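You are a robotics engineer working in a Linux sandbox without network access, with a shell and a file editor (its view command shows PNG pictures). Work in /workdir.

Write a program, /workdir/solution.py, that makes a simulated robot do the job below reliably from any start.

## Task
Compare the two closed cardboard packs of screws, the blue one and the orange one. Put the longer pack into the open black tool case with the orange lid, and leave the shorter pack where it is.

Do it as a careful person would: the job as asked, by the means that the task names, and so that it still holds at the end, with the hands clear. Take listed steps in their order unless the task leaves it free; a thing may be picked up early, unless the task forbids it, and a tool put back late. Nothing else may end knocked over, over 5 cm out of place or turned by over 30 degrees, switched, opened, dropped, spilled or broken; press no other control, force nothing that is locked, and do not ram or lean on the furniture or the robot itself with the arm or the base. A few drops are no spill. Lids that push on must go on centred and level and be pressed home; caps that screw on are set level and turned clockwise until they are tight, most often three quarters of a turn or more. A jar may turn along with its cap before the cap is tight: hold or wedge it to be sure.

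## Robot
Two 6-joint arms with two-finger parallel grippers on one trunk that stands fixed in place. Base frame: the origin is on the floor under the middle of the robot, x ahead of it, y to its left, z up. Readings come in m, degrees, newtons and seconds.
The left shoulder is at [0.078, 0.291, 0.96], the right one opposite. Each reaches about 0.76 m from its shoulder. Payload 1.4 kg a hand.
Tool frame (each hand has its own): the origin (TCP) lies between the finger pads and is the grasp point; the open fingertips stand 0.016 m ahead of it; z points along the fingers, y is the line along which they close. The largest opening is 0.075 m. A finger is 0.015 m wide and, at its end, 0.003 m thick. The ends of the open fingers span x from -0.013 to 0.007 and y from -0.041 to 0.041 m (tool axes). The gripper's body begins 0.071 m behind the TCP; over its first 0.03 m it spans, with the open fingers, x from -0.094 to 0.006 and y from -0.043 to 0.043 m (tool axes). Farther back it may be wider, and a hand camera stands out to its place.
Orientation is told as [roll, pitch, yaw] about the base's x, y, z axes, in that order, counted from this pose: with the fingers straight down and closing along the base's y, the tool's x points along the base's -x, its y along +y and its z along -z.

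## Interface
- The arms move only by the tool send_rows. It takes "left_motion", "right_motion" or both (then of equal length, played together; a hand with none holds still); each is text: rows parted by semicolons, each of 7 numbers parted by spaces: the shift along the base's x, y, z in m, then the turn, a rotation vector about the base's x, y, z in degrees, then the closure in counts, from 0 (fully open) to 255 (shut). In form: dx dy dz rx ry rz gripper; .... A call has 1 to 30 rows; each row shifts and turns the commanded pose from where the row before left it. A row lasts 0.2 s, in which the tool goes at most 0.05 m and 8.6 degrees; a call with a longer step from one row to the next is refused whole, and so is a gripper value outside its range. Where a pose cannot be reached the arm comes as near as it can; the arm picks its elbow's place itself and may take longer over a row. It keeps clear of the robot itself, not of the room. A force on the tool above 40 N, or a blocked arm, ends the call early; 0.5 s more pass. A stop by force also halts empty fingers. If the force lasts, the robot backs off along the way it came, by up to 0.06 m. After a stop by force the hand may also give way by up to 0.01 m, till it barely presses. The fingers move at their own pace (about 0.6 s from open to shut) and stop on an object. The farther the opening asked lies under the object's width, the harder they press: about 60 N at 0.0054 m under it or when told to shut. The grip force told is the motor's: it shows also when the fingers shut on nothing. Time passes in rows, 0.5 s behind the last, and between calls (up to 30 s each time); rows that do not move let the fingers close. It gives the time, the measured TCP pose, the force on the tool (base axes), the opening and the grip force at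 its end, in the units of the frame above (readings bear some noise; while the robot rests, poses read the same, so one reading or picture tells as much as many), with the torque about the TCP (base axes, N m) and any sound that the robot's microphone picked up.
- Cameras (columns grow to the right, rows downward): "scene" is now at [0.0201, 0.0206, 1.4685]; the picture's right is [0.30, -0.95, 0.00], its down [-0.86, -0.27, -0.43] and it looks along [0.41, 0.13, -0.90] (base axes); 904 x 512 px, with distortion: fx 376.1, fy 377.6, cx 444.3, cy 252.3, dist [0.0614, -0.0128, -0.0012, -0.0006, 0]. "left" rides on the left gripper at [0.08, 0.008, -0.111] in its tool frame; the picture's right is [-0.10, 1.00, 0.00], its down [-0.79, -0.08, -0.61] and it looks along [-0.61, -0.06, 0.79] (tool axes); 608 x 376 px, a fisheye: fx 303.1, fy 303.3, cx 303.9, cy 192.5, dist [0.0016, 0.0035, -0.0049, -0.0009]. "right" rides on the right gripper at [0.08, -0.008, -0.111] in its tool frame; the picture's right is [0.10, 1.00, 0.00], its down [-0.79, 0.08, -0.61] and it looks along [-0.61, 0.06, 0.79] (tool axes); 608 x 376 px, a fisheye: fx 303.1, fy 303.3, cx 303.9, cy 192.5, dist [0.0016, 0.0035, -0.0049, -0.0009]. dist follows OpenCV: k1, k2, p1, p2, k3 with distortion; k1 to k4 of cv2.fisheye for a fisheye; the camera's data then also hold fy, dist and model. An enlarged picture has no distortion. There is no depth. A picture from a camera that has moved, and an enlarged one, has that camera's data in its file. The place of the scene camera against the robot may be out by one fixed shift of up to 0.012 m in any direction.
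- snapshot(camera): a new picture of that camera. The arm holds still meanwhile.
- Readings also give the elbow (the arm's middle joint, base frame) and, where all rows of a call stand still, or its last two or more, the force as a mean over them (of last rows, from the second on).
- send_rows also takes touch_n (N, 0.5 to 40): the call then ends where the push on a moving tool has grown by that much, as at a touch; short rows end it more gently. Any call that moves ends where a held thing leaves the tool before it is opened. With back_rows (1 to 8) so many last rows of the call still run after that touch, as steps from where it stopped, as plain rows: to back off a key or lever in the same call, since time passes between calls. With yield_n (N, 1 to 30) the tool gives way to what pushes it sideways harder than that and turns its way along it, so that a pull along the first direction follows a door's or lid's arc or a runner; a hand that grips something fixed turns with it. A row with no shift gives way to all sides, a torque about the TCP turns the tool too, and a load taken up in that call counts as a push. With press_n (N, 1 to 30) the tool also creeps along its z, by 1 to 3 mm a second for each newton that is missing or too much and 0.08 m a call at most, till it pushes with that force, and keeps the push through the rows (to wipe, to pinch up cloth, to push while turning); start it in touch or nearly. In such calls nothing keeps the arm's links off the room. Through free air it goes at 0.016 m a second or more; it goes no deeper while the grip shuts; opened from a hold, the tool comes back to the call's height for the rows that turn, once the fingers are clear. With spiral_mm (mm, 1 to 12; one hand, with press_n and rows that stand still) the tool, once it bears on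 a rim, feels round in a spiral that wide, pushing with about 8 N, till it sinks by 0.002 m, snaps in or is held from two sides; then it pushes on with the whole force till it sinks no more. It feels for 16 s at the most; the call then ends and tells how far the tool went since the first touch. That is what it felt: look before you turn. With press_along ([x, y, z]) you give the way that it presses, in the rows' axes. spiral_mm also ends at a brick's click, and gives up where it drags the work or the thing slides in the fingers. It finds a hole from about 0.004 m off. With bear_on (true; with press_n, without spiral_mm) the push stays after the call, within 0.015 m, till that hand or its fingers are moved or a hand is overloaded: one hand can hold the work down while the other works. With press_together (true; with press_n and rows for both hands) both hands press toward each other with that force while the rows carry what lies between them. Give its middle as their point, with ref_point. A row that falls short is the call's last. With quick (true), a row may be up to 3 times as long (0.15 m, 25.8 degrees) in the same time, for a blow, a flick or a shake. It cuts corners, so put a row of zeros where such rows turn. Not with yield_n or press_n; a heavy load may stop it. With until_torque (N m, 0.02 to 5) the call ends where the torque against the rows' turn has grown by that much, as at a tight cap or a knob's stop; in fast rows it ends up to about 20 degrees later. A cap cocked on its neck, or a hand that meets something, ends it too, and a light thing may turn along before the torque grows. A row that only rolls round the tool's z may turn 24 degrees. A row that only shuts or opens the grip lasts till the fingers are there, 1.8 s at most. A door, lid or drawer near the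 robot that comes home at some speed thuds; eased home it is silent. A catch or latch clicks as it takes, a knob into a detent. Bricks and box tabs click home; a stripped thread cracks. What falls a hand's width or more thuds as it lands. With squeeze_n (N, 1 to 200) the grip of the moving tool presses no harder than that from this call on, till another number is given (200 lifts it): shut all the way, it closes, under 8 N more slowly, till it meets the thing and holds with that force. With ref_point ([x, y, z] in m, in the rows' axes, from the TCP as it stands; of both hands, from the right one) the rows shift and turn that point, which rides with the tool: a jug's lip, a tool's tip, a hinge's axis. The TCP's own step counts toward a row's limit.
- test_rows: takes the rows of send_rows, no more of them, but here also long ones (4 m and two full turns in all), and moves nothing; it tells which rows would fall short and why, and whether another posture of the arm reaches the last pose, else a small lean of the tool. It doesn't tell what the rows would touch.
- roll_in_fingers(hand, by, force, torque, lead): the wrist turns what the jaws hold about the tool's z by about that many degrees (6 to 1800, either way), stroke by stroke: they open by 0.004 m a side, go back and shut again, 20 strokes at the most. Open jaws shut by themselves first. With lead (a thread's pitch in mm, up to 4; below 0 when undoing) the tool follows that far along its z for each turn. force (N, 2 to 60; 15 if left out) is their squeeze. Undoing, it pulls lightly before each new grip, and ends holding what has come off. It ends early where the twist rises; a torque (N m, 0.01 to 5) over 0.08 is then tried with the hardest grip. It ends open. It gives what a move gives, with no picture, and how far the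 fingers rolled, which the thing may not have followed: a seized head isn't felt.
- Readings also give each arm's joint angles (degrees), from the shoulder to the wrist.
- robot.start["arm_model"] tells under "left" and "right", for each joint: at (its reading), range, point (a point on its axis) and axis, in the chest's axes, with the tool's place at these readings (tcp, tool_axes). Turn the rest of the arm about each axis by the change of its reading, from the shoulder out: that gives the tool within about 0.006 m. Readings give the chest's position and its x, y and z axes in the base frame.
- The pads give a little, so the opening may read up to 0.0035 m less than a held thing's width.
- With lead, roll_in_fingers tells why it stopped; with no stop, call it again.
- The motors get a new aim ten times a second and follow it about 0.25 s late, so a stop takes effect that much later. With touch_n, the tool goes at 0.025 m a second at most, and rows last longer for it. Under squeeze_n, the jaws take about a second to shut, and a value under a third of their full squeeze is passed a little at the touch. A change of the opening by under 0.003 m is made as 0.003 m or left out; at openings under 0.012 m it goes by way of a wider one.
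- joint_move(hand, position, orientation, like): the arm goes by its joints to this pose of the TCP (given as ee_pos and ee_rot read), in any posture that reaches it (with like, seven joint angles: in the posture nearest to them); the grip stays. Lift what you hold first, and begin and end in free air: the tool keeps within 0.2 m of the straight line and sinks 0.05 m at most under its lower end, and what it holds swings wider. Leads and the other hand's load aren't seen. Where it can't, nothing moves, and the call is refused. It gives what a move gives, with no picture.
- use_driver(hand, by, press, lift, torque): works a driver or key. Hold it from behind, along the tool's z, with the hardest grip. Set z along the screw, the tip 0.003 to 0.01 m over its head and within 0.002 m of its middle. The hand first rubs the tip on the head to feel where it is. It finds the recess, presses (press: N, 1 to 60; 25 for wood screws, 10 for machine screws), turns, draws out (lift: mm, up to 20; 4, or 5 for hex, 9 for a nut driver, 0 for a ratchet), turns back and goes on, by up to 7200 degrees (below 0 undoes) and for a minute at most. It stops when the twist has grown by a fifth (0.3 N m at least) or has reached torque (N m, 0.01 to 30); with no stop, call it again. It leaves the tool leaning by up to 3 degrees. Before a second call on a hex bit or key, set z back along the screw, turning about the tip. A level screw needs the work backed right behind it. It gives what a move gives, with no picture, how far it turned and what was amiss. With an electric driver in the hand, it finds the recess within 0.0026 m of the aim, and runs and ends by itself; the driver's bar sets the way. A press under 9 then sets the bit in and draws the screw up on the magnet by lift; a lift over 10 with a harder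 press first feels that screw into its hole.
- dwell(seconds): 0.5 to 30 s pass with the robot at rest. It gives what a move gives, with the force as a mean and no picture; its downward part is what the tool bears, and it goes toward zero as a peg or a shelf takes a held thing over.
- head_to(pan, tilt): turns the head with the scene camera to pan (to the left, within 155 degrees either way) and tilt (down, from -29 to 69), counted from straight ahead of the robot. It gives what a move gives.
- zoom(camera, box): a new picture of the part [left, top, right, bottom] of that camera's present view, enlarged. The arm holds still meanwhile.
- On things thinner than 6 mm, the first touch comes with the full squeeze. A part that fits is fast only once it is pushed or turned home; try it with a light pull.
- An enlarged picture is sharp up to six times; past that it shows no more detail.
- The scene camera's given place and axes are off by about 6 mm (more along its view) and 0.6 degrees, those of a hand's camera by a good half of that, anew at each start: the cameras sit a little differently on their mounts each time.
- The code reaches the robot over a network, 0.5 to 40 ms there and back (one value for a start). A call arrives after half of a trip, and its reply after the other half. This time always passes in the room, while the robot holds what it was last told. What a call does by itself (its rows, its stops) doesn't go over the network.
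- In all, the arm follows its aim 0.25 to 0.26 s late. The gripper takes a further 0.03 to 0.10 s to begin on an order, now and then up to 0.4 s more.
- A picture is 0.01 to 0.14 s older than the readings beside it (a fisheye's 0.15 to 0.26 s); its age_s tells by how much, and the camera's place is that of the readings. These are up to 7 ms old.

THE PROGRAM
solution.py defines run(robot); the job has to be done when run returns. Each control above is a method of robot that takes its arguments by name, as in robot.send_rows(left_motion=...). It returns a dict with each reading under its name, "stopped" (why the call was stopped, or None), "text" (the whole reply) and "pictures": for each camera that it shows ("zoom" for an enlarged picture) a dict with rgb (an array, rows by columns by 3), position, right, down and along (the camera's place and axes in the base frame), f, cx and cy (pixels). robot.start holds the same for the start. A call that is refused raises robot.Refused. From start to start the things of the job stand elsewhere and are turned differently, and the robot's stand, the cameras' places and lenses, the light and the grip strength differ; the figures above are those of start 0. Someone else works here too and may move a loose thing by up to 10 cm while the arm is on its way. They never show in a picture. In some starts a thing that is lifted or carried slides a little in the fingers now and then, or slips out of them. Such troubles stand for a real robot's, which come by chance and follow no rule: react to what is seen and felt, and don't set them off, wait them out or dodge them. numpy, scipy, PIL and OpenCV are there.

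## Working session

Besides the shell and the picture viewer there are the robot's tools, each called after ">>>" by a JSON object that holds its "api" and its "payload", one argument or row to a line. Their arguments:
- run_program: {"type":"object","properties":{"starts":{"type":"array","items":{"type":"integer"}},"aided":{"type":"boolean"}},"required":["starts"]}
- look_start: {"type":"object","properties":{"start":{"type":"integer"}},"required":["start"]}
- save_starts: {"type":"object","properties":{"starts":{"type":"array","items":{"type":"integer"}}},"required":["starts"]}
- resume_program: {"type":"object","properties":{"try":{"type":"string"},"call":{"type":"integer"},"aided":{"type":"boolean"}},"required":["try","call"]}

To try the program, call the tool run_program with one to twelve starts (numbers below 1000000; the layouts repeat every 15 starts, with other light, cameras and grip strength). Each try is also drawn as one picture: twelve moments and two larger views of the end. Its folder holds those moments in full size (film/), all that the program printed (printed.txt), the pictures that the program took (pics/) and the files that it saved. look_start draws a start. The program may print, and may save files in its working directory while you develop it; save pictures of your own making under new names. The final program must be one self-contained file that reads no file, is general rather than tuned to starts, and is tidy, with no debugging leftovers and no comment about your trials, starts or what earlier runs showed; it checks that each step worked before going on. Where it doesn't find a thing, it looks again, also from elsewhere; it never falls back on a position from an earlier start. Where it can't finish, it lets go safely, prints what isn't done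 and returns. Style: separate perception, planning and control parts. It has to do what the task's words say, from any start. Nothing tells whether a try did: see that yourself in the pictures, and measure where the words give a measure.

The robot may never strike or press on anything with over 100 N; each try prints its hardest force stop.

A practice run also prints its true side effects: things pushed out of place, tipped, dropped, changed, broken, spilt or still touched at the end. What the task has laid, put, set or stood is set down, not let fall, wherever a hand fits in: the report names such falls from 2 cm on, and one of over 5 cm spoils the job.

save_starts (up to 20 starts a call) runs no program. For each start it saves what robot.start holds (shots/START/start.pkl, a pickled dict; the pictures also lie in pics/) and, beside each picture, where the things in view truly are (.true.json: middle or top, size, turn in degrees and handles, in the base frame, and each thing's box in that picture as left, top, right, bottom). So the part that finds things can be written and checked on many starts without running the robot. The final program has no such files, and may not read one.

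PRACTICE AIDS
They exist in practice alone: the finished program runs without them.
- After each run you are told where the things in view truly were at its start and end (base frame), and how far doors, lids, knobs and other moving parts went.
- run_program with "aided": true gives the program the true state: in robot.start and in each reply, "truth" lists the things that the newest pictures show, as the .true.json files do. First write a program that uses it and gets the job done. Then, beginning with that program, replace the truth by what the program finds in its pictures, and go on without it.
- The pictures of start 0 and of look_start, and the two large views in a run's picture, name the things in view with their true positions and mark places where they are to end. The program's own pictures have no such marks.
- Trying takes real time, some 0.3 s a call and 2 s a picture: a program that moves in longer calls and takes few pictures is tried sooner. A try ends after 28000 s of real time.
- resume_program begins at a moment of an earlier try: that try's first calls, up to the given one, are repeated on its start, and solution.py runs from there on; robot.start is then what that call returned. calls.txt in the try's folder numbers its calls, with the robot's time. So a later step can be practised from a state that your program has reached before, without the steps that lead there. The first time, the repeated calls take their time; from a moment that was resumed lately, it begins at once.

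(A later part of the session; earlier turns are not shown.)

```bash
cd /workdir; cat parts/30_perception.py
```

```text
# ======================================================================================
# Perception
# ======================================================================================

# Weights on the logarithms of red, green and blue that tell a thing from its surroundings.
REDNESS = np.array([1.0, -1.0, 0.0])
DARKNESS = np.array([-0.25, -0.35, -0.4])
DARK_LEVEL = 12.0
LID_REDNESS = 0.78

# The open fingers' outline as a hand's camera sees it: the rear edge, the outer edge and the tip (tool frame).
FINGER_LINES = (((-0.006, 0.0375, 0.0174), (-0.0338, 0.0375, -0.022), 14),
                ((0.005, 0.0411, 0.0174), (0.006, 0.0428, 0.0), 6),
                ((0.006, 0.0428, 0.0), (0.006, 0.0484, -0.02), 6),
                ((0.006, 0.0484, -0.02), (0.006, 0.0571, -0.04), 6),
                ((0.005, 0.0375, 0.0174), (0.005, 0.0411, 0.0174), 3))

# A rough idea of a pack, only to begin the search with: its half sizes and its top's height over the table.
PACK_GUESS, PACK_TOP_GUESS = np.array([0.046, 0.03, 0.027]), 0.07

# Points on three faces of a box, in halves of its size.
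FACE_POINTS = np.array([np.roll([1.0, a, b], k) for k in range(3)
                        for a, b in itertools.product(np.linspace(-0.92, 0.92, 7), repeat=2)])


@dataclass(frozen=True)
class Sighting:
    """A pack as a picture shows it, the shares of its edges and of its faces that bear it out, and its rank."""
    pack: Box
    support: float
    share: float
    merit: float


class View:
    """A picture with its camera."""

    def __init__(self, picture):
        self.rgb = picture["rgb"]
        self.camera = Pose(np.array(picture["position"], float), Rotation.from_matrix(
            np.column_stack([picture["right"], picture["down"], picture["along"]])).as_matrix())
        self.focal = np.array([picture["f"], picture.get("fy", picture["f"])], float)
        self.middle = np.array([picture["cx"], picture["cy"]], float)
        self.fisheye = picture.get("model") == "fisheye"
        self.dist = np.array(picture.get("dist", np.zeros(5)), float)
        self.height, self.width = self.rgb.shape[:2]
        levels = self.rgb.astype(np.float32)
        self.log = np.log(cv2.GaussianBlur(levels, (0, 0), 0.9) + DARK_LEVEL)
        smooth = np.log(cv2.GaussianBlur(levels, (0, 0), 1.3) + 3.0)
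        self.red, self.blue = smooth[..., 0] - smooth[..., 1], smooth[..., 2] - smooth[..., 1]
        self.usable = np.zeros((self.height, self.width), np.uint8)
        self.usable[2:-2, 2:-2] = 1
        if self.fisheye:
            rows, columns = np.indices(self.usable.shape)
            self.usable[np.hypot(columns - self.middle[0], rows - self.middle[1]) > 0.52 * self.width] = 0

    @property
    def eye(self):
        return self.camera.p

    def ignore_hand(self, tool, opening):
        """Leaves out the part of a hand's picture that the hand itself fills."""
        tip = [(0.006, 0.0, 0.018), (-0.007, 0.0, 0.018), (0.006, 0.004, 0.018)]
        root = [(0.006, 0.0, -0.07), (-0.065, 0.0, -0.07), (-0.046, 0.0, -0.04),
                (0.006, 0.021, -0.04), (0.006, 0.027, -0.052), (0.006, 0.027, -0.07)]
        parts = [(np.array(tip + root) + [0, opening / 2, 0]) * [1, side, 1] for side in (-1, 1)]
        parts.append(block(offset(0, 0, 0), (-0.094, -0.045, -0.11), (0.006, 0.045, -0.052)).corners())
        for part in parts:
            self.usable[widened(self.silhouette(tool.apply(part)), 5)] = 0

    def ignore_box(self, box):
        self.usable[widened(self.silhouette(box.corners()), 8)] = 0

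    def project(self, points):
        x, y, z = np.moveaxis((points - self.camera.p) @ self.camera.R, -1, 0)
        k = self.dist
        if self.fisheye:
            r = np.hypot(x, y) + 1e-12
            t = np.minimum(np.arctan2(r, z), 1.5)
            scale = t * (1 + k[0] * t ** 2 + k[1] * t ** 4 + k[2] * t ** 6 + k[3] * t ** 8) / r
            a, b = x * scale, y * scale
        else:
            a, b = x / np.maximum(z, 1e-3), y / np.maximum(z, 1e-3)
            r2 = np.minimum(a * a + b * b, 3.0)
            scale = 1 + k[0] * r2 + k[1] * r2 ** 2 + k[4] * r2 ** 3
            a, b = (a * scale + 2 * k[2] * a * b + k[3] * (r2 + 2 * a * a),
                    b * scale + k[2] * (r2 + 2 * b * b) + 2 * k[3] * a * b)
        return np.stack([a, b], -1) * self.focal + self.middle

    def rays(self, pixels):
        plain = ((np.asarray(pixels, float) - self.middle) / self.focal).reshape(-1, 1, 2)
        undistort = cv2.fisheye.undistortPoints if self.fisheye else cv2.undistortPoints
        flat = undistort(plain, np.eye(3), self.dist).reshape(-1, 2)
        rays = np.column_stack([flat, np.ones(len(flat))]) @ self.camera.R.T
        return rays / np.linalg.norm(rays, axis=1, keepdims=True)

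    def at_height(self, pixels, z):
        """Where the pixels' rays come down to a height."""
        rays = self.rays(pixels)
        return self.eye + rays * ((z - self.eye[2]) / np.minimum(rays[:, 2], -0.02))[:, None]

    def outline(self, points):
        """The outline in the picture of the points' convex hull."""
        if self.fisheye:
            points = np.linspace(points[:, None], points[None], 7).reshape(-1, 3)
        return cv2.convexHull(np.clip(self.project(points), -3000, 3000).astype(np.float32))[:, 0]

    def silhouette(self, points):
        mask = np.zeros((self.height, self.width), np.uint8)
        return cv2.fillConvexPoly(mask, np.round(self.outline(points) * 8).astype(np.int32), 1, shift=3)

    def sample(self, image, pixels, interpolation=cv2.INTER_LINEAR):
        flat = pixels.reshape(pixels.shape[0], -1, 2).astype(np.float32)
        values = cv2.remap(image, flat, None, interpolation)
        return values.reshape(pixels.shape[:-1] + image.shape[2:])

    def shows(self, points):
        return self.sample(self.usable, self.project(points), cv2.INTER_NEAREST) > 0

    def pixel_size(self, point):
        return np.linalg.norm(point - self.eye) / self.focal[0]


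def widened(mask, pixels):
    return cv2.dilate(mask.astype(np.uint8), np.ones((2 * pixels + 1, 2 * pixels + 1), np.uint8)) > 0


def blobs(mask, least):
    """The pixels (column, row) of each connected patch of a mask, the largest first."""
    mask = cv2.morphologyEx(mask.astype(np.uint8), cv2.MORPH_OPEN, np.ones((3, 3), np.uint8))
    _, labels, stats, _ = cv2.connectedComponentsWithStats(mask)
    order = [i for i in 1 + np.argsort(-stats[1:, cv2.CC_STAT_AREA]) if stats[i, cv2.CC_STAT_AREA] >= least]
    return [np.argwhere(labels == i)[:, ::-1] for i in order]


def camera_offset(view, tool):
    """How far a hand's camera sits from its given place (tool axes), told by where it sees the open fingers."""
    points, along = [], []
    for (a, b, count), side in itertools.product(FINGER_LINES, (-1, 1)):
        a, b = np.array(a) * [1, side, 1], np.array(b) * [1, side, 1]
        points.append(a + np.outer((np.arange(count) + 0.5) / count, b - a))
        along.append(np.tile(b - a, (count, 1)))
    points, along = np.vstack(points), np.vstack(along)
    tangent = view.project(tool.apply(points + 0.01 * along)) - view.project(tool.apply(points))
    tangent /= np.linalg.norm(tangent, axis=1, keepdims=True)
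    across, down = cv2.Sobel(view.log, cv2.CV_32F, 1, 0), cv2.Sobel(view.log, cv2.CV_32F, 0, 1)
    grid = np.array(list(itertools.product(range(-5, 6), repeat=3)), float)
    best = np.zeros(3)
    for step in (0.0018, 0.0004):
        shifts = best + step * grid
        pixels = view.project(tool.apply(points - shifts[:, None]))
        contrast = view.sample(across, pixels) * tangent[:, 1:] - view.sample(down, pixels) * tangent[:, :1]
        best = shifts[np.argmax(np.sqrt(np.linalg.norm(contrast, axis=-1)).mean(1))]
    return best


def edge_marks(view, box, outline_only):
    """Points along the box's edges that face the camera: places (in halves of the box), the edges' directions
    and the directions that lead away from the box."""
    eye = box.local(view.eye)
    spacing = 6 * view.pixel_size(box.centre)
    places, along, away = [np.zeros((0, 3))], [np.zeros((0, 3))], [np.zeros((0, 3))]
    for k, (si, sj) in itertools.product(range(3), itertools.product((-1, 1), repeat=2)):
        i, j = (k + 1) % 3, (k + 2) % 3
        facing = int(si * eye[i] > box.half[i]) + int(sj * eye[j] > box.half[j])
        if facing == 0 or (facing == 2 and outline_only):
            continue
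        count = int(np.clip(2 * box.half[k] / spacing, 4, 30))
        corner = si * np.eye(3)[i] + sj * np.eye(3)[j]
        places.append(corner + np.outer(np.linspace(-0.9, 0.9, count), np.eye(3)[k]))
        along.append(np.tile(np.eye(3)[k], (count, 1)))
        away.append(np.tile(corner, (count, 1)))
    return np.vstack(places), np.vstack(along) @ box.pose.R.T, np.vstack(away) @ box.pose.R.T


def match_edges(view, box, feature, occluders, reach):
    """Looks across the box's edges for the picture's edges, up to reach pixels away.

    With a feature, only the outline is sought, as a drop in that feature; without one, any edge in colour.
    Gives the marks' places on the box, the pixels found, the normals in the picture and the edges' strengths.
    """
    places, along, away = edge_marks(view, box, outline_only=feature is not None)
    points = box.pose.apply(places * box.half)
    keep = view.shows(points) if len(points) else np.zeros(0, bool)
    for occluder in occluders:
        keep &= ~occluder.hides(view.eye, points)
    places, points, along, away = places[keep], points[keep], along[keep], away[keep]
    if len(points) == 0:
        return places, np.zeros((0, 2)), np.zeros((0, 2)), np.zeros(0)
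    pixels = view.project(points)
    tangent = view.project(points + 1e-3 * along) - pixels
    tangent /= np.linalg.norm(tangent, axis=1, keepdims=True) + 1e-9
    normal = tangent[:, ::-1] * [1, -1]
    normal *= np.sign(((view.project(points + 1e-3 * away) - pixels) * normal).sum(1, keepdims=True) + 1e-12)
    steps = np.arange(-np.ceil(reach) - 2, np.ceil(reach) + 3)
    grid = (pixels[:, None, None] + steps[None, :, None, None] * normal[:, None, None]
            + np.arange(-3, 4)[None, None, :, None] * tangent[:, None, None])
    profile = view.sample(view.log, grid).mean(2)
    valid = view.sample(view.usable, grid[:, :, 3], cv2.INTER_NEAREST) > 0
    change = profile[:, :-2] - profile[:, 2:]
    if feature is None:
        grey = change.mean(-1, keepdims=True)
        strength = np.sqrt(0.5 * grey[..., 0] ** 2 + 2.0 * ((change - grey) ** 2).sum(-1))
    else:
        strength = change @ feature
    before, here, after = strength[:, :-2], strength[:, 1:-1], strength[:, 2:]
    peaks = np.where((here >= before) & (here > after) & valid[:, 2:-2], np.maximum(here, 0.0), 0.0)
    best = np.argmax(peaks * np.exp(-(steps[2:-2] / reach) ** 2), axis=1)
    rows = np.arange(len(best))
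    a, b, c = before[rows, best], here[rows, best], after[rows, best]
    shift = steps[2:-2][best] + np.clip(0.5 * (a - c) / np.minimum(a - 2 * b + c, -1e-6), -0.5, 0.5)
    return places, pixels + shift[:, None] * normal, normal, peaks[rows, best]


def fit_edges(view, shape, spread, reaches, occluders=(), start=None):
    """Fits a model of boxes to the picture's edges.

    shape(x) gives the model as (box, feature) pairs; spread tells how far from zero each part of x may be expected.
    Gives x and the share of the visible edges that the picture bears out.
    """
    spread = np.asarray(spread, float)
    x = np.zeros(len(spread)) if start is None else np.array(start, float)
    support = 0.0
    for reach in reaches:
        parts = shape(x)
        matches = [match_edges(view, box, feature, [b.grown(-0.002) for b, _ in parts if b is not box]
                               + list(occluders), reach) for box, feature in parts]
        found, normal, strength = (np.concatenate([m[i] for m in matches]) for i in (1, 2, 3))
        if len(strength) < 12:
            return x, 0.0

        def misses(values):
            points = [box.pose.apply(m[0] * box.half) for (box, _), m in zip(shape(values), matches)]
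            return ((view.project(np.vstack(points)) - found) * normal).sum(1)

        miss = misses(x)
        slopes = np.column_stack([(misses(x + d) - miss) / 0.01 for d in np.diag(0.01 * spread)])
        trust = np.clip((strength - 0.02) / 0.15, 0.0, 1.0)
        scale, step = max(0.3 * reach, 0.6), np.zeros(len(x))
        for _ in range(6):
            weight = trust / (1 + ((miss + slopes @ step) / scale) ** 2) ** 2 / (3 * scale) ** 2
            step = np.linalg.solve(slopes.T @ (slopes * weight[:, None]) + np.eye(len(x)),
                                   -slopes.T @ (weight * miss) - x / spread)
        x = x + step * spread
        support = float(np.mean((strength > 0.05) & (np.abs(misses(x)) < 1.5)))
    return x, support


def narrowing(first, last=3.0):
    """Search distances in pixels, from coarse to fine."""
    return list(np.geomspace(max(first, last), last, 7)) + [last]


def overlap(outline, other):
    shared, _ = cv2.intersectConvexConvex(outline, other)
    return shared / (cv2.contourArea(outline) + cv2.contourArea(other) - shared + 1e-9)


def case_parts(case):
    return [(case.body(), DARKNESS), (case.lid(), REDNESS)]


def refit_case(view, case, spread=0.03, height_spread=0.03, occluders=()):
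    """The case's pose from its edges, near a guess, and the share of its edges that bear it out."""
    def moved(x):
        return Case(case.pose.nudged(x[:3], x[3] * UP))

    x, support = fit_edges(view, lambda x: case_parts(moved(x)), [spread, spread, height_spread, 3 * spread],
                           narrowing(0.8 * spread / view.pixel_size(case.body().centre)),
                           case.fittings() + list(occluders))
    return moved(x), support


def find_case(view):
    """Finds the case by its orange lid: tries every heading, then fits the likeliest ones."""
    orange = (view.red > 0.58) & (view.blue < -0.22) & (view.usable > 0)
    patches = blobs(cv2.morphologyEx(orange.astype(np.uint8), cv2.MORPH_CLOSE, np.ones((5, 5), np.uint8)), 150)
    if not patches:
        return None
    lid = max(patches, key=lambda p: (view.red[p[:, 1], p[:, 0]] - 0.58).sum())
    hull = cv2.convexHull(lid.astype(np.float32))[:, 0]
    ray = view.rays(lid.mean(0))[0]
    brightness = view.log.mean(-1)
    guesses = []
    for yaw in np.radians(np.arange(0, 360, 5)):
        lid_offset, distance = Case(level_pose(np.zeros(3), yaw)).lid().centre, 1.0
        for _ in range(4):
            case = Case(level_pose(view.eye + distance * ray - lid_offset, yaw))
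            outline = view.outline(case.lid().corners())
            distance *= np.sqrt(cv2.contourArea(outline) / cv2.contourArea(hull))
        body = (view.silhouette(case.body().corners()) > 0) & ~orange
        if body.any():
            guesses.append((overlap(outline, hull) - 0.25 * brightness[body].mean(), case))
    guesses.sort(key=lambda guess: -guess[0])
    fits = [refit_case(view, case, 0.05, 0.06) for _, case in guesses[:4]]
    case, support = max(fits, key=lambda fit: fit[1], default=(None, 0.0))
    return case if support > 0.5 else None


def upright(box):
    """The same box with its z as near upward as can be and its x along the longer of the other sides."""
    z = int(np.argmax(np.abs(box.pose.R[2])))
    x, y = sorted({0, 1, 2} - {z}, key=lambda k: -box.half[k])
    up, ahead = box.pose.R[:, z] * np.sign(box.pose.R[2, z]), box.pose.R[:, x]
    return Box(Pose(box.centre, np.column_stack([ahead, np.cross(up, ahead), up])), box.half[[x, y, z]])


def paint(view, colour):
    """The pixels that have a pack's printed colour."""
    if colour == "blue":
        return (view.red < -0.32) & (view.blue > 0.0) & (view.blue < 0.42)
    return (view.red > 0.35) & (view.blue < -0.3)


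def free_pixels(view, boxes):
    """The usable pixels that show none of these boxes."""
    free = view.usable > 0
    for box in boxes:
        free &= view.silhouette(box.grown(0.008).corners()) == 0
    return free


def refit_pack(view, pack, shift, lean, yaw, size=1e-5, occluders=(), reach=0.012):
    """A pack's box from its edges, near a guess. The spreads tell how far each may differ from the guess."""
    def moved(x):
        return Box(pack.pose.nudged(x[:3] - x[8] * UP, x[3:6]), pack.half + x[6:])

    spread = np.concatenate([np.broadcast_to(shift, 3), [lean, lean, yaw], np.broadcast_to(size, 3)])
    x, support = fit_edges(view, lambda x: [(moved(x), None)], spread,
                           narrowing(reach / view.pixel_size(pack.centre), 2.5), occluders)
    return moved(x), support


def painted_tops(view, colour, height, lid):
    """Middle, heading and sides of each patch that could be a pack's printed top at about this height."""
    tops = []
    for patch in blobs(paint(view, colour) & free_pixels(view, [lid]), 30)[:8]:
        middle, sides, angle = cv2.minAreaRect(view.at_height(patch, height)[:, :2].astype(np.float32))
        if 0.05 < max(sides) < 0.17 and 0.03 < min(sides) < 0.11:
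            yaw = np.radians(angle if sides[0] > sides[1] else angle + 90)
            tops.append((np.array([*middle, height]), yaw, max(sides), min(sides)))
    return tops


def measure_pack(view, colour, case):
    """Finds a pack that lies with its printed top up and in full view, and measures it."""
    best, best_support = None, 0.6
    for middle, yaw, length, width in painted_tops(view, colour, case.table_z + PACK_TOP_GUESS, case.lid()):
        half = np.array([length / 2, *PACK_GUESS[1:]])
        for side in (0, -1, 1):
            # The colour runs a little way down the labelled side, so the top may lie off the patch's middle.
            guess = Box(level_pose(middle, yaw) @ offset(0, side * (width / 2 - half[1]), -half[2]), half)
            pack, support = refit_pack(view, guess, (0.01, 0.01, 1e-4), 0.04 if view.fisheye else 1e-3, 0.15,
                                       (0.008, 0.0015, 0.002), [case.lid()], reach=0.006)
            if support > best_support and view.shows(pack.corners()[1::2]).all():
                best, best_support = pack, support
    return best


def card(view):
    """The pixels that have the colour of bare cardboard."""
    return (view.red > 0.1) & (view.red < 0.4) & (view.blue < -0.27) & (view.log.mean(-1) > np.log(35.0))


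def colour_odds(view, colour, ignored=()):
    """Two maps that tell how a pixel speaks for (+1) or against (-1) this pack's print and its bare card."""
    telling = free_pixels(view, ignored) & (view.red < LID_REDNESS)
    odds = (2.0 * np.dstack([paint(view, colour), card(view)]) - 1.0) * telling[..., None]
    return cv2.GaussianBlur(odds.astype(np.float32), (0, 0), 1.5)


def colour_gain(view, odds, poses, half, hiding=()):
    """How many square degrees of the picture's colours packs at these poses explain, and how many they would fill.

    The ends are of bare card; a long face is printed, bare, or bears a label, which tells nothing.
    """
    eye = poses.inverse().apply(view.eye[None])
    facing = np.sign(eye)
    points = poses.apply(FACE_POINTS * facing * half)
    values = view.sample(odds, view.project(points))
    for box in hiding:
        values[box.hides(view.eye, points)] = 0.0
    printed, bare = np.moveaxis(values.reshape(len(points), 3, -1, 2).mean(2), -1, 0)
    faces = np.where(half == half.max(), bare, np.maximum(np.maximum(printed, bare), 0.0))
    distance = np.linalg.norm(eye - np.eye(3) * facing * half, axis=-1)
    areas = np.maximum(np.abs(eye[:, 0]) - half, 0.0) * 4 * half.prod() / half / distance ** 3 * np.degrees(1) ** 2
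    return (areas * faces).sum(-1), areas.sum(-1)


def judge_pack(view, odds, pack, hiding=()):
    """The colour gain of one pack, and the share that this is of its size in the picture."""
    gain, area = colour_gain(view, odds, stacked([pack.pose]), pack.half, hiding)
    return gain[0], gain[0] / area[0]


def seek_pack(view, odds, half, middle, hiding):
    """The pose near a point, about level and with any heading, in which a pack best explains the colours."""
    ray = (middle - view.eye) / max(view.eye[2] - middle[2], 0.3 * np.linalg.norm(middle - view.eye))

    def poses(x, y, sunk, yaw, roll, pitch):
        return Pose(middle + np.stack([x, y, 0 * x], -1) + np.multiply.outer(sunk, ray),
                    turn(2, yaw) @ turn(1, pitch) @ turn(0, roll))

    def merit(*x):
        gain, area = colour_gain(view, odds, poses(*x), half, hiding)
        return gain - 0.5 * area * (x[4] ** 2 + x[5] ** 2)

    bounds = [(-0.04, 0.04)] * 2 + [(-0.03, 0.03), (-2.0, 2.0)] + [(-0.35, 0.35)] * 2
    return Box(poses(*best_of(merit, bounds, rounds=50, crowd=90)), half)


def locate_pack(view, colour, last, case, others, radius):
    """Finds a pack of known size within a radius of where it last was, on whichever side it lies now."""
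    hiding = case.shell() + list(others)
    odds = colour_odds(view, colour, [case.lid()] + list(others))

    def judged(guess, shift, lean):
        reach = min(0.006, 8 * view.pixel_size(guess.centre))
        pack, support = refit_pack(view, guess, shift, lean, 0.1, occluders=hiding, reach=reach)
        gain, share = judge_pack(view, odds, pack, hiding)
        return Sighting(upright(pack), support, share, gain * (0.5 + support))

    sightings = [judged(last, 0.004, 0.02)]
    if sightings[0].support < 0.7 or sightings[0].share < 0.6:
        lying = np.sort(last.half)[::-1]
        for patch in blobs(widened(odds.max(-1) > 0.5, 1), 0.0005 / view.pixel_size(last.centre) ** 2)[:10]:
            for half in (lying, np.roll(lying, -1)):
                middle = view.at_height(patch.mean(0), case.table_z + 0.01 + half[2])[0]
                if np.linalg.norm(middle - last.centre) < radius + 0.04:
                    sightings.append(judged(seek_pack(view, odds, half, middle, hiding), 0.008, 0.1))
    sound = [sighting for sighting in sightings if sighting.support > 0.5 and sighting.share > 0.25]
    return max(sound, key=lambda sighting: sighting.merit).pack if sound else None


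def register(view, tool, case, packs, spread, occluders=()):
    """Brings a hand's picture and the known things into agreement.

    The things may shift together, and the hand may be turned about its TCP, by about spread (metres, radians).
    Gives the common shift, the hand's turn, the case and the packs, or None if the picture bears nothing out.
    """
    colours = list(packs)
    spreads = np.array([spread[0]] * 3 + [spread[1]] * 3 + [0.003] * 3 + [0.008] + [0.003] * 3 * len(colours))

    def as_seen(pose, twist):
        return tool @ tool.nudged(np.zeros(3), twist).inverse() @ pose

    def things(x):
        return (Case(case.pose.nudged(x[:3] + x[6:9], x[9] * UP)),
                {c: Box(packs[c].pose.shifted(x[:3] + x[10 + 3 * i:13 + 3 * i]), packs[c].half)
                 for i, c in enumerate(colours)})

    def shape(x):
        new_case, new_packs = things(x)
        return (case_parts(Case(as_seen(new_case.pose, x[3:6])))
                + [(Box(as_seen(pack.pose, x[3:6]), pack.half), None) for pack in new_packs.values()])

    def start_from(chosen):
        def merit(*x):
            x, total = np.stack(x, -1), 0.0
            for c in chosen:
                gain, area = colour_gain(view, odds[c], as_seen(packs[c].pose.shifted(x[:, :3]), x[:, 3:]), packs[c].half)
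                total += gain / area.mean()
            return total - 0.005 * ((x / spreads[:6]) ** 2).sum(-1)

        x = best_of(merit, [(-3 * s, 3 * s) for s in spreads[:6]], rounds=30, crowd=60)
        return np.concatenate([x, np.zeros(len(spreads) - 6)])

    odds = {c: colour_odds(view, c, [case.lid()]) for c in colours if view.shows(packs[c].corners()).sum() >= 3}
    groups = [group for size in (1, 2) for group in itertools.combinations(odds, size)]
    reach = view.focal[0] * (spread[1] + spread[0] / 0.3)
    trials = [(None, 0.35 * reach), (None, 0.8 * reach)] + [(start_from(group), 0.25 * reach) for group in groups]
    fits = [fit_edges(view, shape, spreads, narrowing(first), case.fittings() + list(occluders), start)
            for start, first in trials]
    x, support = max(fits, key=lambda fit: fit[1] - 0.005 * np.sum((fit[0] / spreads) ** 2))
    return (x[:3], x[3:6], *things(x)) if support > 0.45 else None


def edge_support(view, parts, occluders=()):
    """How many of the parts' edge marks are in view, and the share of them that the picture bears out."""
    hits = []
    for box, feature in parts:
        others = [b.grown(-0.002) for b, _ in parts if b is not box] + list(occluders)
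        places, found, normal, strength = match_edges(view, box, feature, others, 4.0)
        miss = ((view.project(box.pose.apply(places * box.half)) - found) * normal).sum(1)
        hits.extend((strength > 0.05) & (np.abs(miss) < 2.5))
    return len(hits), float(np.mean(hits)) if hits else 0.0


def held_pack(view, colour, tool, pack):
    """Where a pack lies in the fingers: it can only slide between the pads and turn about their line."""
    odds = colour_odds(view, colour)

    def poses(ahead, sunk, turned):
        return tool @ Pose(np.stack([ahead, 0 * ahead, sunk], -1), turn(1, turned)) @ tool.inverse() @ pack.pose

    def merit(*x):
        gain, area = colour_gain(view, odds, poses(*x), pack.half)
        return gain - area * (20 * (x[0] ** 2 + x[1] ** 2) + 0.05 * x[2] ** 2)

    rough = poses(*best_of(merit, [(-0.03, 0.03), (-0.03, 0.03), (-1.0, 1.0)], rounds=25, crowd=45))

    def moved(x):
        return Box(rough.nudged(tool.R @ x[:3], tool.R @ x[3:]), pack.half)

    x, support = fit_edges(view, lambda x: [(moved(x), None)], [0.004, 0.002, 0.004, 0.02, 0.08, 0.02], narrowing(8.0))
    return moved(x) if support > 0.4 and judge_pack(view, odds, moved(x))[1] > 0.3 else None
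```

```bash
cd /workdir; cat parts/40_planning.py
```

```text
# ======================================================================================
# Planning
# ======================================================================================

PARKED = np.array([-25.0, 15.0, 90.0, 70.0, 90.0, 0.0])
LOOK_BACK, NEAR_BACK = 0.13, 0.06   # how far before the grasp the hand stops to look
LIFT = 0.05
OVER_RIM = 0.025
ROOMY = 0.014                       # more room than this is hardly worth anything
DETOUR = 0.006                      # how much more room a relay to the other hand has to win


def link_balls(hand):
    """Balls (x, y, z, radius) that cover upper arm, forearm, wrist and open hand, each in its link's frame."""
    upper = [(0, 0, z, 0.05) for z in (0.1, 0.16, 0.21)]
    fore = [(-0.06, 0, z, 0.036) for z in np.linspace(0.06, 0.21, 6)] + [(0, 0, 0, 0.055)]
    wrist = [(0, -0.012, 0, 0.033), (0, 0.012, 0, 0.033), (-0.025, 0, 0.04, 0.034),
             (-0.055, 0, 0.074, 0.034), (-0.08, 0, 0.074, 0.034)]
    across = (-0.005, -0.031, -0.057, -0.083)
    finger = [(-0.001, 0.0385, 0.01, 0.007), (-0.008, 0.0405, -0.008, 0.012), (-0.006, 0.0445, -0.03, 0.013),
              (-0.035, 0.0445, -0.028, 0.012)] + [(x, 0.0535, -0.054, 0.014) for x in across]
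    tool = [(x, side * y, z, r) for x, y, z, r in finger for side in (-1, 1)]
    tool += [(x, y, -0.073, 0.014) for x in across for y in (-0.031, 0, 0.031)]
    tool += [(-0.044, 0, z, 0.031) for z in (-0.105, -0.135, -0.165)] + [(-0.083, 0, -0.095, 0.017)]
    tool += [(x, 0.005 * SIDE[hand], -0.12, 0.011) for x in (0.0, 0.02, 0.04, 0.06)]
    tool += [(0.086, 0.009 * SIDE[hand], -0.119, 0.017)]
    return [np.array(balls, float) for balls in (upper, fore, wrist, tool)]


LINK_BALLS = {hand: link_balls(hand) for hand in SIDE}


def room(centres, radii, obstacles):
    """The least gap between sets of balls and the obstacles."""
    points = np.ascontiguousarray(centres.reshape(-1, 3).T, np.float32)
    least = np.full(points.shape[1], np.inf, np.float32)
    for box in obstacles:
        axes, centre, half = (np.float32(a) for a in (box.pose.R.T, box.centre[:, None], box.half[:, None]))
        out = np.abs(axes @ (points - centre)) - half
        gap = np.sqrt((np.maximum(out, 0) ** 2).sum(0)) + np.minimum(out.max(0), 0)
        least = np.minimum(least, gap)
    return (least.reshape(centres.shape[:-1]) - radii).min(-1).astype(float)


def pack_room(pose, half, obstacles):
    """The least gap between a pack at these poses and the obstacles."""
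    lattice = np.array(list(itertools.product(np.linspace(-1, 1, 5), (-1, 0, 1), (-1, 1))))
    return room(pose.apply(lattice * half), 0.0, obstacles)


def joint_room(joints):
    """How many degrees the joints are from their limits and the upper arm from the trunk's plate."""
    plate = np.interp(joints[..., 0], [45, 58, 70, 90], [118, 103, 100, 98]) - joints[..., 1]
    return np.minimum(np.minimum(joints - JOINT_LOW, JOINT_HIGH - joints).min(-1), plate)


@dataclass(frozen=True)
class Arm:
    """What is known of an arm. The bias leads from the tool as it is read to the tool as it truly stands."""
    hand: str
    bias: Pose = offset(0, 0, 0)

    def tool(self, joints):
        return tool_pose(self.hand, joints) @ self.bias

    def solve(self, tool):
        return solve_joints(self.hand, tool @ self.bias.inverse())

    def balls(self, joints):
        upper, fore, wrist, tool = links(self.hand, joints)
        frames = upper, fore, tool @ self.bias @ tool.inverse() @ wrist, tool @ self.bias
        balls = LINK_BALLS[self.hand]
        return (np.concatenate([frame.apply(b[:, :3]) for frame, b in zip(frames, balls)], -2),
                np.concatenate([b[:, 3] for b in balls]))

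    def margin(self, tool, obstacles):
        """The room that tool poses leave to the obstacles and, in like measure, to the arm's limits."""
        joints, slack = self.solve(tool)
        reach = np.interp(slack, [-1.0, 0.0005, 0.002, 0.012], [-1.0, 0.0, ROOMY, 0.03])
        return np.minimum.reduce([room(*self.balls(joints), obstacles), reach, 0.005 * joint_room(joints)])

    def bearing(self, point):
        away = point - arm_base(self.hand)
        return np.arctan2(away[1], away[0])


@dataclass(frozen=True)
class Site:
    """The pack that is to be moved, and what stands round it."""
    pack: Box
    case: Case
    others: tuple

    def standing(self):
        return self.case.solids() + list(self.others)

    def obstacles(self):
        return self.standing() + [self.case.table()]

    def hover(self, goal):
        """The pack's poses straight over these ones, clear of the case's rim if they are in it."""
        inside = self.case.body().distance(goal.p) < 0
        over_rim = self.case.table_z + Case.HEIGHT + OVER_RIM - lowest(goal, self.pack.half)
        return goal.shifted(np.where(inside, np.maximum(over_rim, LIFT), LIFT)[..., None] * UP)


@dataclass(frozen=True)
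class Plan:
    """One carry: which hand, its pose in the pack's frame, and the pack's pose where it is let go."""
    hand: str
    grip: Pose
    goal: Pose
    into_case: bool
    margin: float
    merit: float


def lowest(pose, half):
    return pose.p[..., 2] - np.abs(pose.R[..., 2, :]) @ half


def worth(margin):
    return np.interp(margin, [-1.0, ROOMY, 0.03], [-1.0, ROOMY, 0.019])


GRIP_BOUNDS = [(-0.35, 1.0), (-0.012, 0.012), (0.015, 0.023)]


def grip_headings(arm, pack):
    """The ways round in which the fingers fit over the pack and the wrist can turn to it."""
    yaw = np.arctan2(pack.pose.R[1, 0], pack.pose.R[0, 0]) - arm.bearing(pack.centre)
    return [k * np.pi / 2 for k in range(4)
            if 2 * pack.half[1 - k % 2] < FULL_OPENING - 0.008 and np.cos(yaw + k * np.pi / 2) > -0.35]


def make_grip(half, heading, tilt, along, depth):
    """A grip from above, leaning about the line of the pads, and what speaks against it."""
    place = np.stack([along, 0 * along, half[2] - depth], -1)
    grip = level_pose(np.zeros(3), heading) @ Pose(place, turn(1, -tilt) @ FINGERS_DOWN)
    return grip, 0.15 * np.abs(along) + 0.2 * (GRIP_BOUNDS[2][1] - depth) + 0.002 * np.abs(tilt - 0.2)


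def pick_margin(arm, site, grasp):
    stops = [grasp, grasp @ offset(0, 0, -0.03), grasp @ offset(0, 0, -NEAR_BACK), grasp.shifted(LIFT * UP)]
    return arm.margin(stacked(stops), site.obstacles()).min(0)


def put_margin(arm, site, grip, goal):
    rise = site.hover(goal).p - goal.p
    stops = stacked([goal.shifted(share * rise) for share in (0, 0.2, 0.4, 0.7, 1)])
    return np.minimum(arm.margin(stops @ grip, site.obstacles()).min(0),
                      pack_room(stops[::4], site.pack.half, site.standing()).min(0))


def spot_bounds(arm, site):
    x, y, bearing = Case.HALF_X - 0.04, Case.HALF_Y - 0.04, arm.bearing(site.case.pose.p)
    return [(-x, x), (-y, y), (bearing - 1.9, bearing + 1.9), (-0.1, 0.1), (-0.36, 0.36)]


def make_spot(site, heading, x, y, yaw, roll, pitch):
    """A pose in which the pack touches the case's floor, and what speaks against it: it has to tip down if it leans."""
    axes = turn(2, yaw) @ turn(1, pitch) @ turn(0, roll) @ turn(2, -heading)
    height = np.abs(axes[..., 2, :]) @ site.pack.half
    place = site.case.pose.p + np.stack([x, y, Case.WALL + height], -1) @ site.case.pose.R.T
    return Pose(place, axes), 0.22 * (height - site.pack.half[2]) + 0.005 * np.abs(roll)


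def direct(arm, site, heading, x):
    """The carry into the case that the values of grip and spot describe."""
    grip, awkward = make_grip(site.pack.half, heading, *x[:3])
    goal, leaning = make_spot(site, heading, *x[3:])
    margin = np.minimum(pick_margin(arm, site, site.pack.pose @ grip), put_margin(arm, site, grip, goal))
    return Plan(arm.hand, grip, goal, True, margin, worth(margin) - awkward - leaning)


def plan_direct(arm, site, heading):
    """The best grip, and spot in the case, for one hand."""
    bounds = GRIP_BOUNDS + spot_bounds(arm, site)
    return direct(arm, site, heading, best_of(lambda *x: direct(arm, site, heading, x).merit, bounds))


def plan_relay(giver, taker, site, heading, rest):
    """The giver sets the pack down over a resting place, turned so that the taker can put it into the case."""
    def plan(yaw, *x):
        place = rest + site.pack.half[2] * UP + np.zeros(np.shape(yaw) + (3,))
        goal = Pose(place, turn(2, yaw - heading))
        grip, awkward = make_grip(site.pack.half, heading, *x[:3])
        margin = np.minimum(pick_margin(giver, site, site.pack.pose @ grip), put_margin(giver, site, grip, goal))
        then = direct(taker, replace(site, pack=Box(goal, site.pack.half)), heading, x[3:])
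        merit = then.merit + 0.5 * (worth(margin) - worth(1.0) - awkward) - 0.001 * np.abs(yaw - bearing)
        return Plan(giver.hand, grip, goal, False, np.minimum(margin, then.margin), merit - DETOUR)

    bearing = taker.bearing(rest)
    bounds = [(bearing - 1.2, bearing + 1.2)] + 2 * GRIP_BOUNDS + spot_bounds(taker, site)
    return plan(*best_of(lambda *x: plan(*x).merit, bounds, rounds=160))


def choose_plan(arms, site, rests):
    """The next carry: straight into the case if a hand has room for that, else maybe a turn for the other hand."""
    ways = [(arm, heading) for arm in arms.values() for heading in grip_headings(arm, site.pack)
            if can_pick(arm, site, heading)]
    plans = [plan_direct(arm, site, heading) for arm, heading in ways]
    if not any(plan.margin > ROOMY / 2 for plan in plans):
        plans += [plan_relay(arm, arms[OTHER[arm.hand]], site, heading, rest) for arm, heading in ways for rest in rests]
    return max(plans, key=lambda plan: plan.merit, default=None)


def can_pick(arm, site, heading):
    tilts = np.linspace(*GRIP_BOUNDS[0], 30)
    grips, _ = make_grip(site.pack.half, heading, tilts, 0 * tilts, 0 * tilts + GRIP_BOUNDS[2][0])
    return pick_margin(arm, site, site.pack.pose @ grips).max() > 0


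def plan_spot(arm, site, grip):
    """The best spot in the case for a pack that is already held."""
    ahead = np.cross(grip.R[:, 1], UP)
    heading = np.round(np.arctan2(ahead[1], ahead[0]) / (np.pi / 2)) * np.pi / 2

    def plan(*x):
        goal, leaning = make_spot(site, heading, *x)
        margin = put_margin(arm, site, grip, goal)
        return Plan(arm.hand, grip, goal, True, margin, worth(margin) - leaning)

    return plan(*best_of(lambda *x: plan(*x).merit, spot_bounds(arm, site), crowd=160))


def plan_look(arm, site, grasp):
    """A tool pose before the grasp from which the hand's camera shows the pack and its surroundings."""
    looks = [grasp @ offset(0, 0, -back) for back in np.arange(LOOK_BACK, NEAR_BACK - 0.001, -0.01)]
    margins = arm.margin(stacked(looks), site.obstacles())
    return looks[int(np.argmax(np.minimum(margins, 0.028)))]


def plan_view(arm, mount, obstacles, points):
    """A tool pose from which the hand's camera shows these points above its fingers; or None."""
    middle = points.mean(0)
    sight = mount.R @ turn(0, 0.25) @ UP

    def poses(heading, tilt, sideways, distance):
        axes = turn(2, heading) @ turn(1, -tilt) @ turn(0, sideways) @ FINGERS_DOWN
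        return Pose(middle + 0 * axes[..., 0], axes) @ Pose(-mount.p - np.multiply.outer(distance, sight), np.eye(3))

    def merit(*x):
        tools = poses(*x)
        eyes = (tools @ mount).p[..., None, :]
        hidden = np.any([box.grown(0.01).hides(eyes, points) for box in obstacles], axis=0).mean(-1)
        return 5 * arm.margin(tools, obstacles) - 0.1 * hidden - 0.1 * np.abs(x[3] - 0.3) - 0.01 * np.abs(x[1:3]).sum(0)

    bearing = arm.bearing(middle)
    tool = poses(*best_of(merit, [(bearing - 1.2, bearing + 1.2), (-0.6, 0.8), (-0.5, 0.5), (0.22, 0.55)], 40, 100))
    return tool if arm.margin(tool, obstacles) > 0.02 else None


def plan_route(arm, obstacles, start, end, load=None):
    """A smooth path of joint angles that keeps the arm and its load (a box in the tool's frame) clear; or None."""
    share = np.linspace(0, 1, 31)[:, None]

    def gaps(path):
        gap = room(*arm.balls(path), obstacles)
        if load is not None:
            gap = np.minimum(gap, pack_room(arm.tool(path) @ load.pose, load.half, obstacles))
        return gap

    def path_of(*x):
        bends = np.zeros(np.shape(x[0]) + (2, 1, 6))
        bends[..., 0, :4] = np.stack(x, -1).reshape(np.shape(x[0]) + (2, 4))
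        return (start + share * (end - start)
                + 3 * share * (1 - share) * ((1 - share) * bends[..., 0, :, :] + share * bends[..., 1, :, :]))

    def shortfall(path):
        tcp = arm.tool(path).p
        from_ends = np.linalg.norm(tcp[..., None, :] - arm.tool(ends).p, axis=-1)
        wanted = np.minimum((end_gaps - 0.002 + 0.25 * from_ends).min(-1), 0.035)
        beyond = np.maximum(min(joint_room(ends).min(), 1.0) - joint_room(path), 0.0)
        return (np.maximum(wanted - gaps(path), 0.0) + 0.005 * beyond).max(-1)

    def merit(*x):
        path = path_of(*x)
        length = np.linalg.norm(np.diff(arm.tool(path).p, axis=-2), axis=-1).sum(-1)
        return -length - 0.002 * np.abs(np.diff(path, axis=-2)).sum((-1, -2)) - 30 * shortfall(path)

    ends = np.array([start, end])
    end_gaps = gaps(ends)
    path = path_of(*np.zeros(8))
    if shortfall(path) > 0:
        path = path_of(*best_of(merit, [(-60, 60)] * 8, rounds=45, crowd=96))
    return path if gaps(path).min() > min(end_gaps.min() - 0.006, 0.005) else None
```

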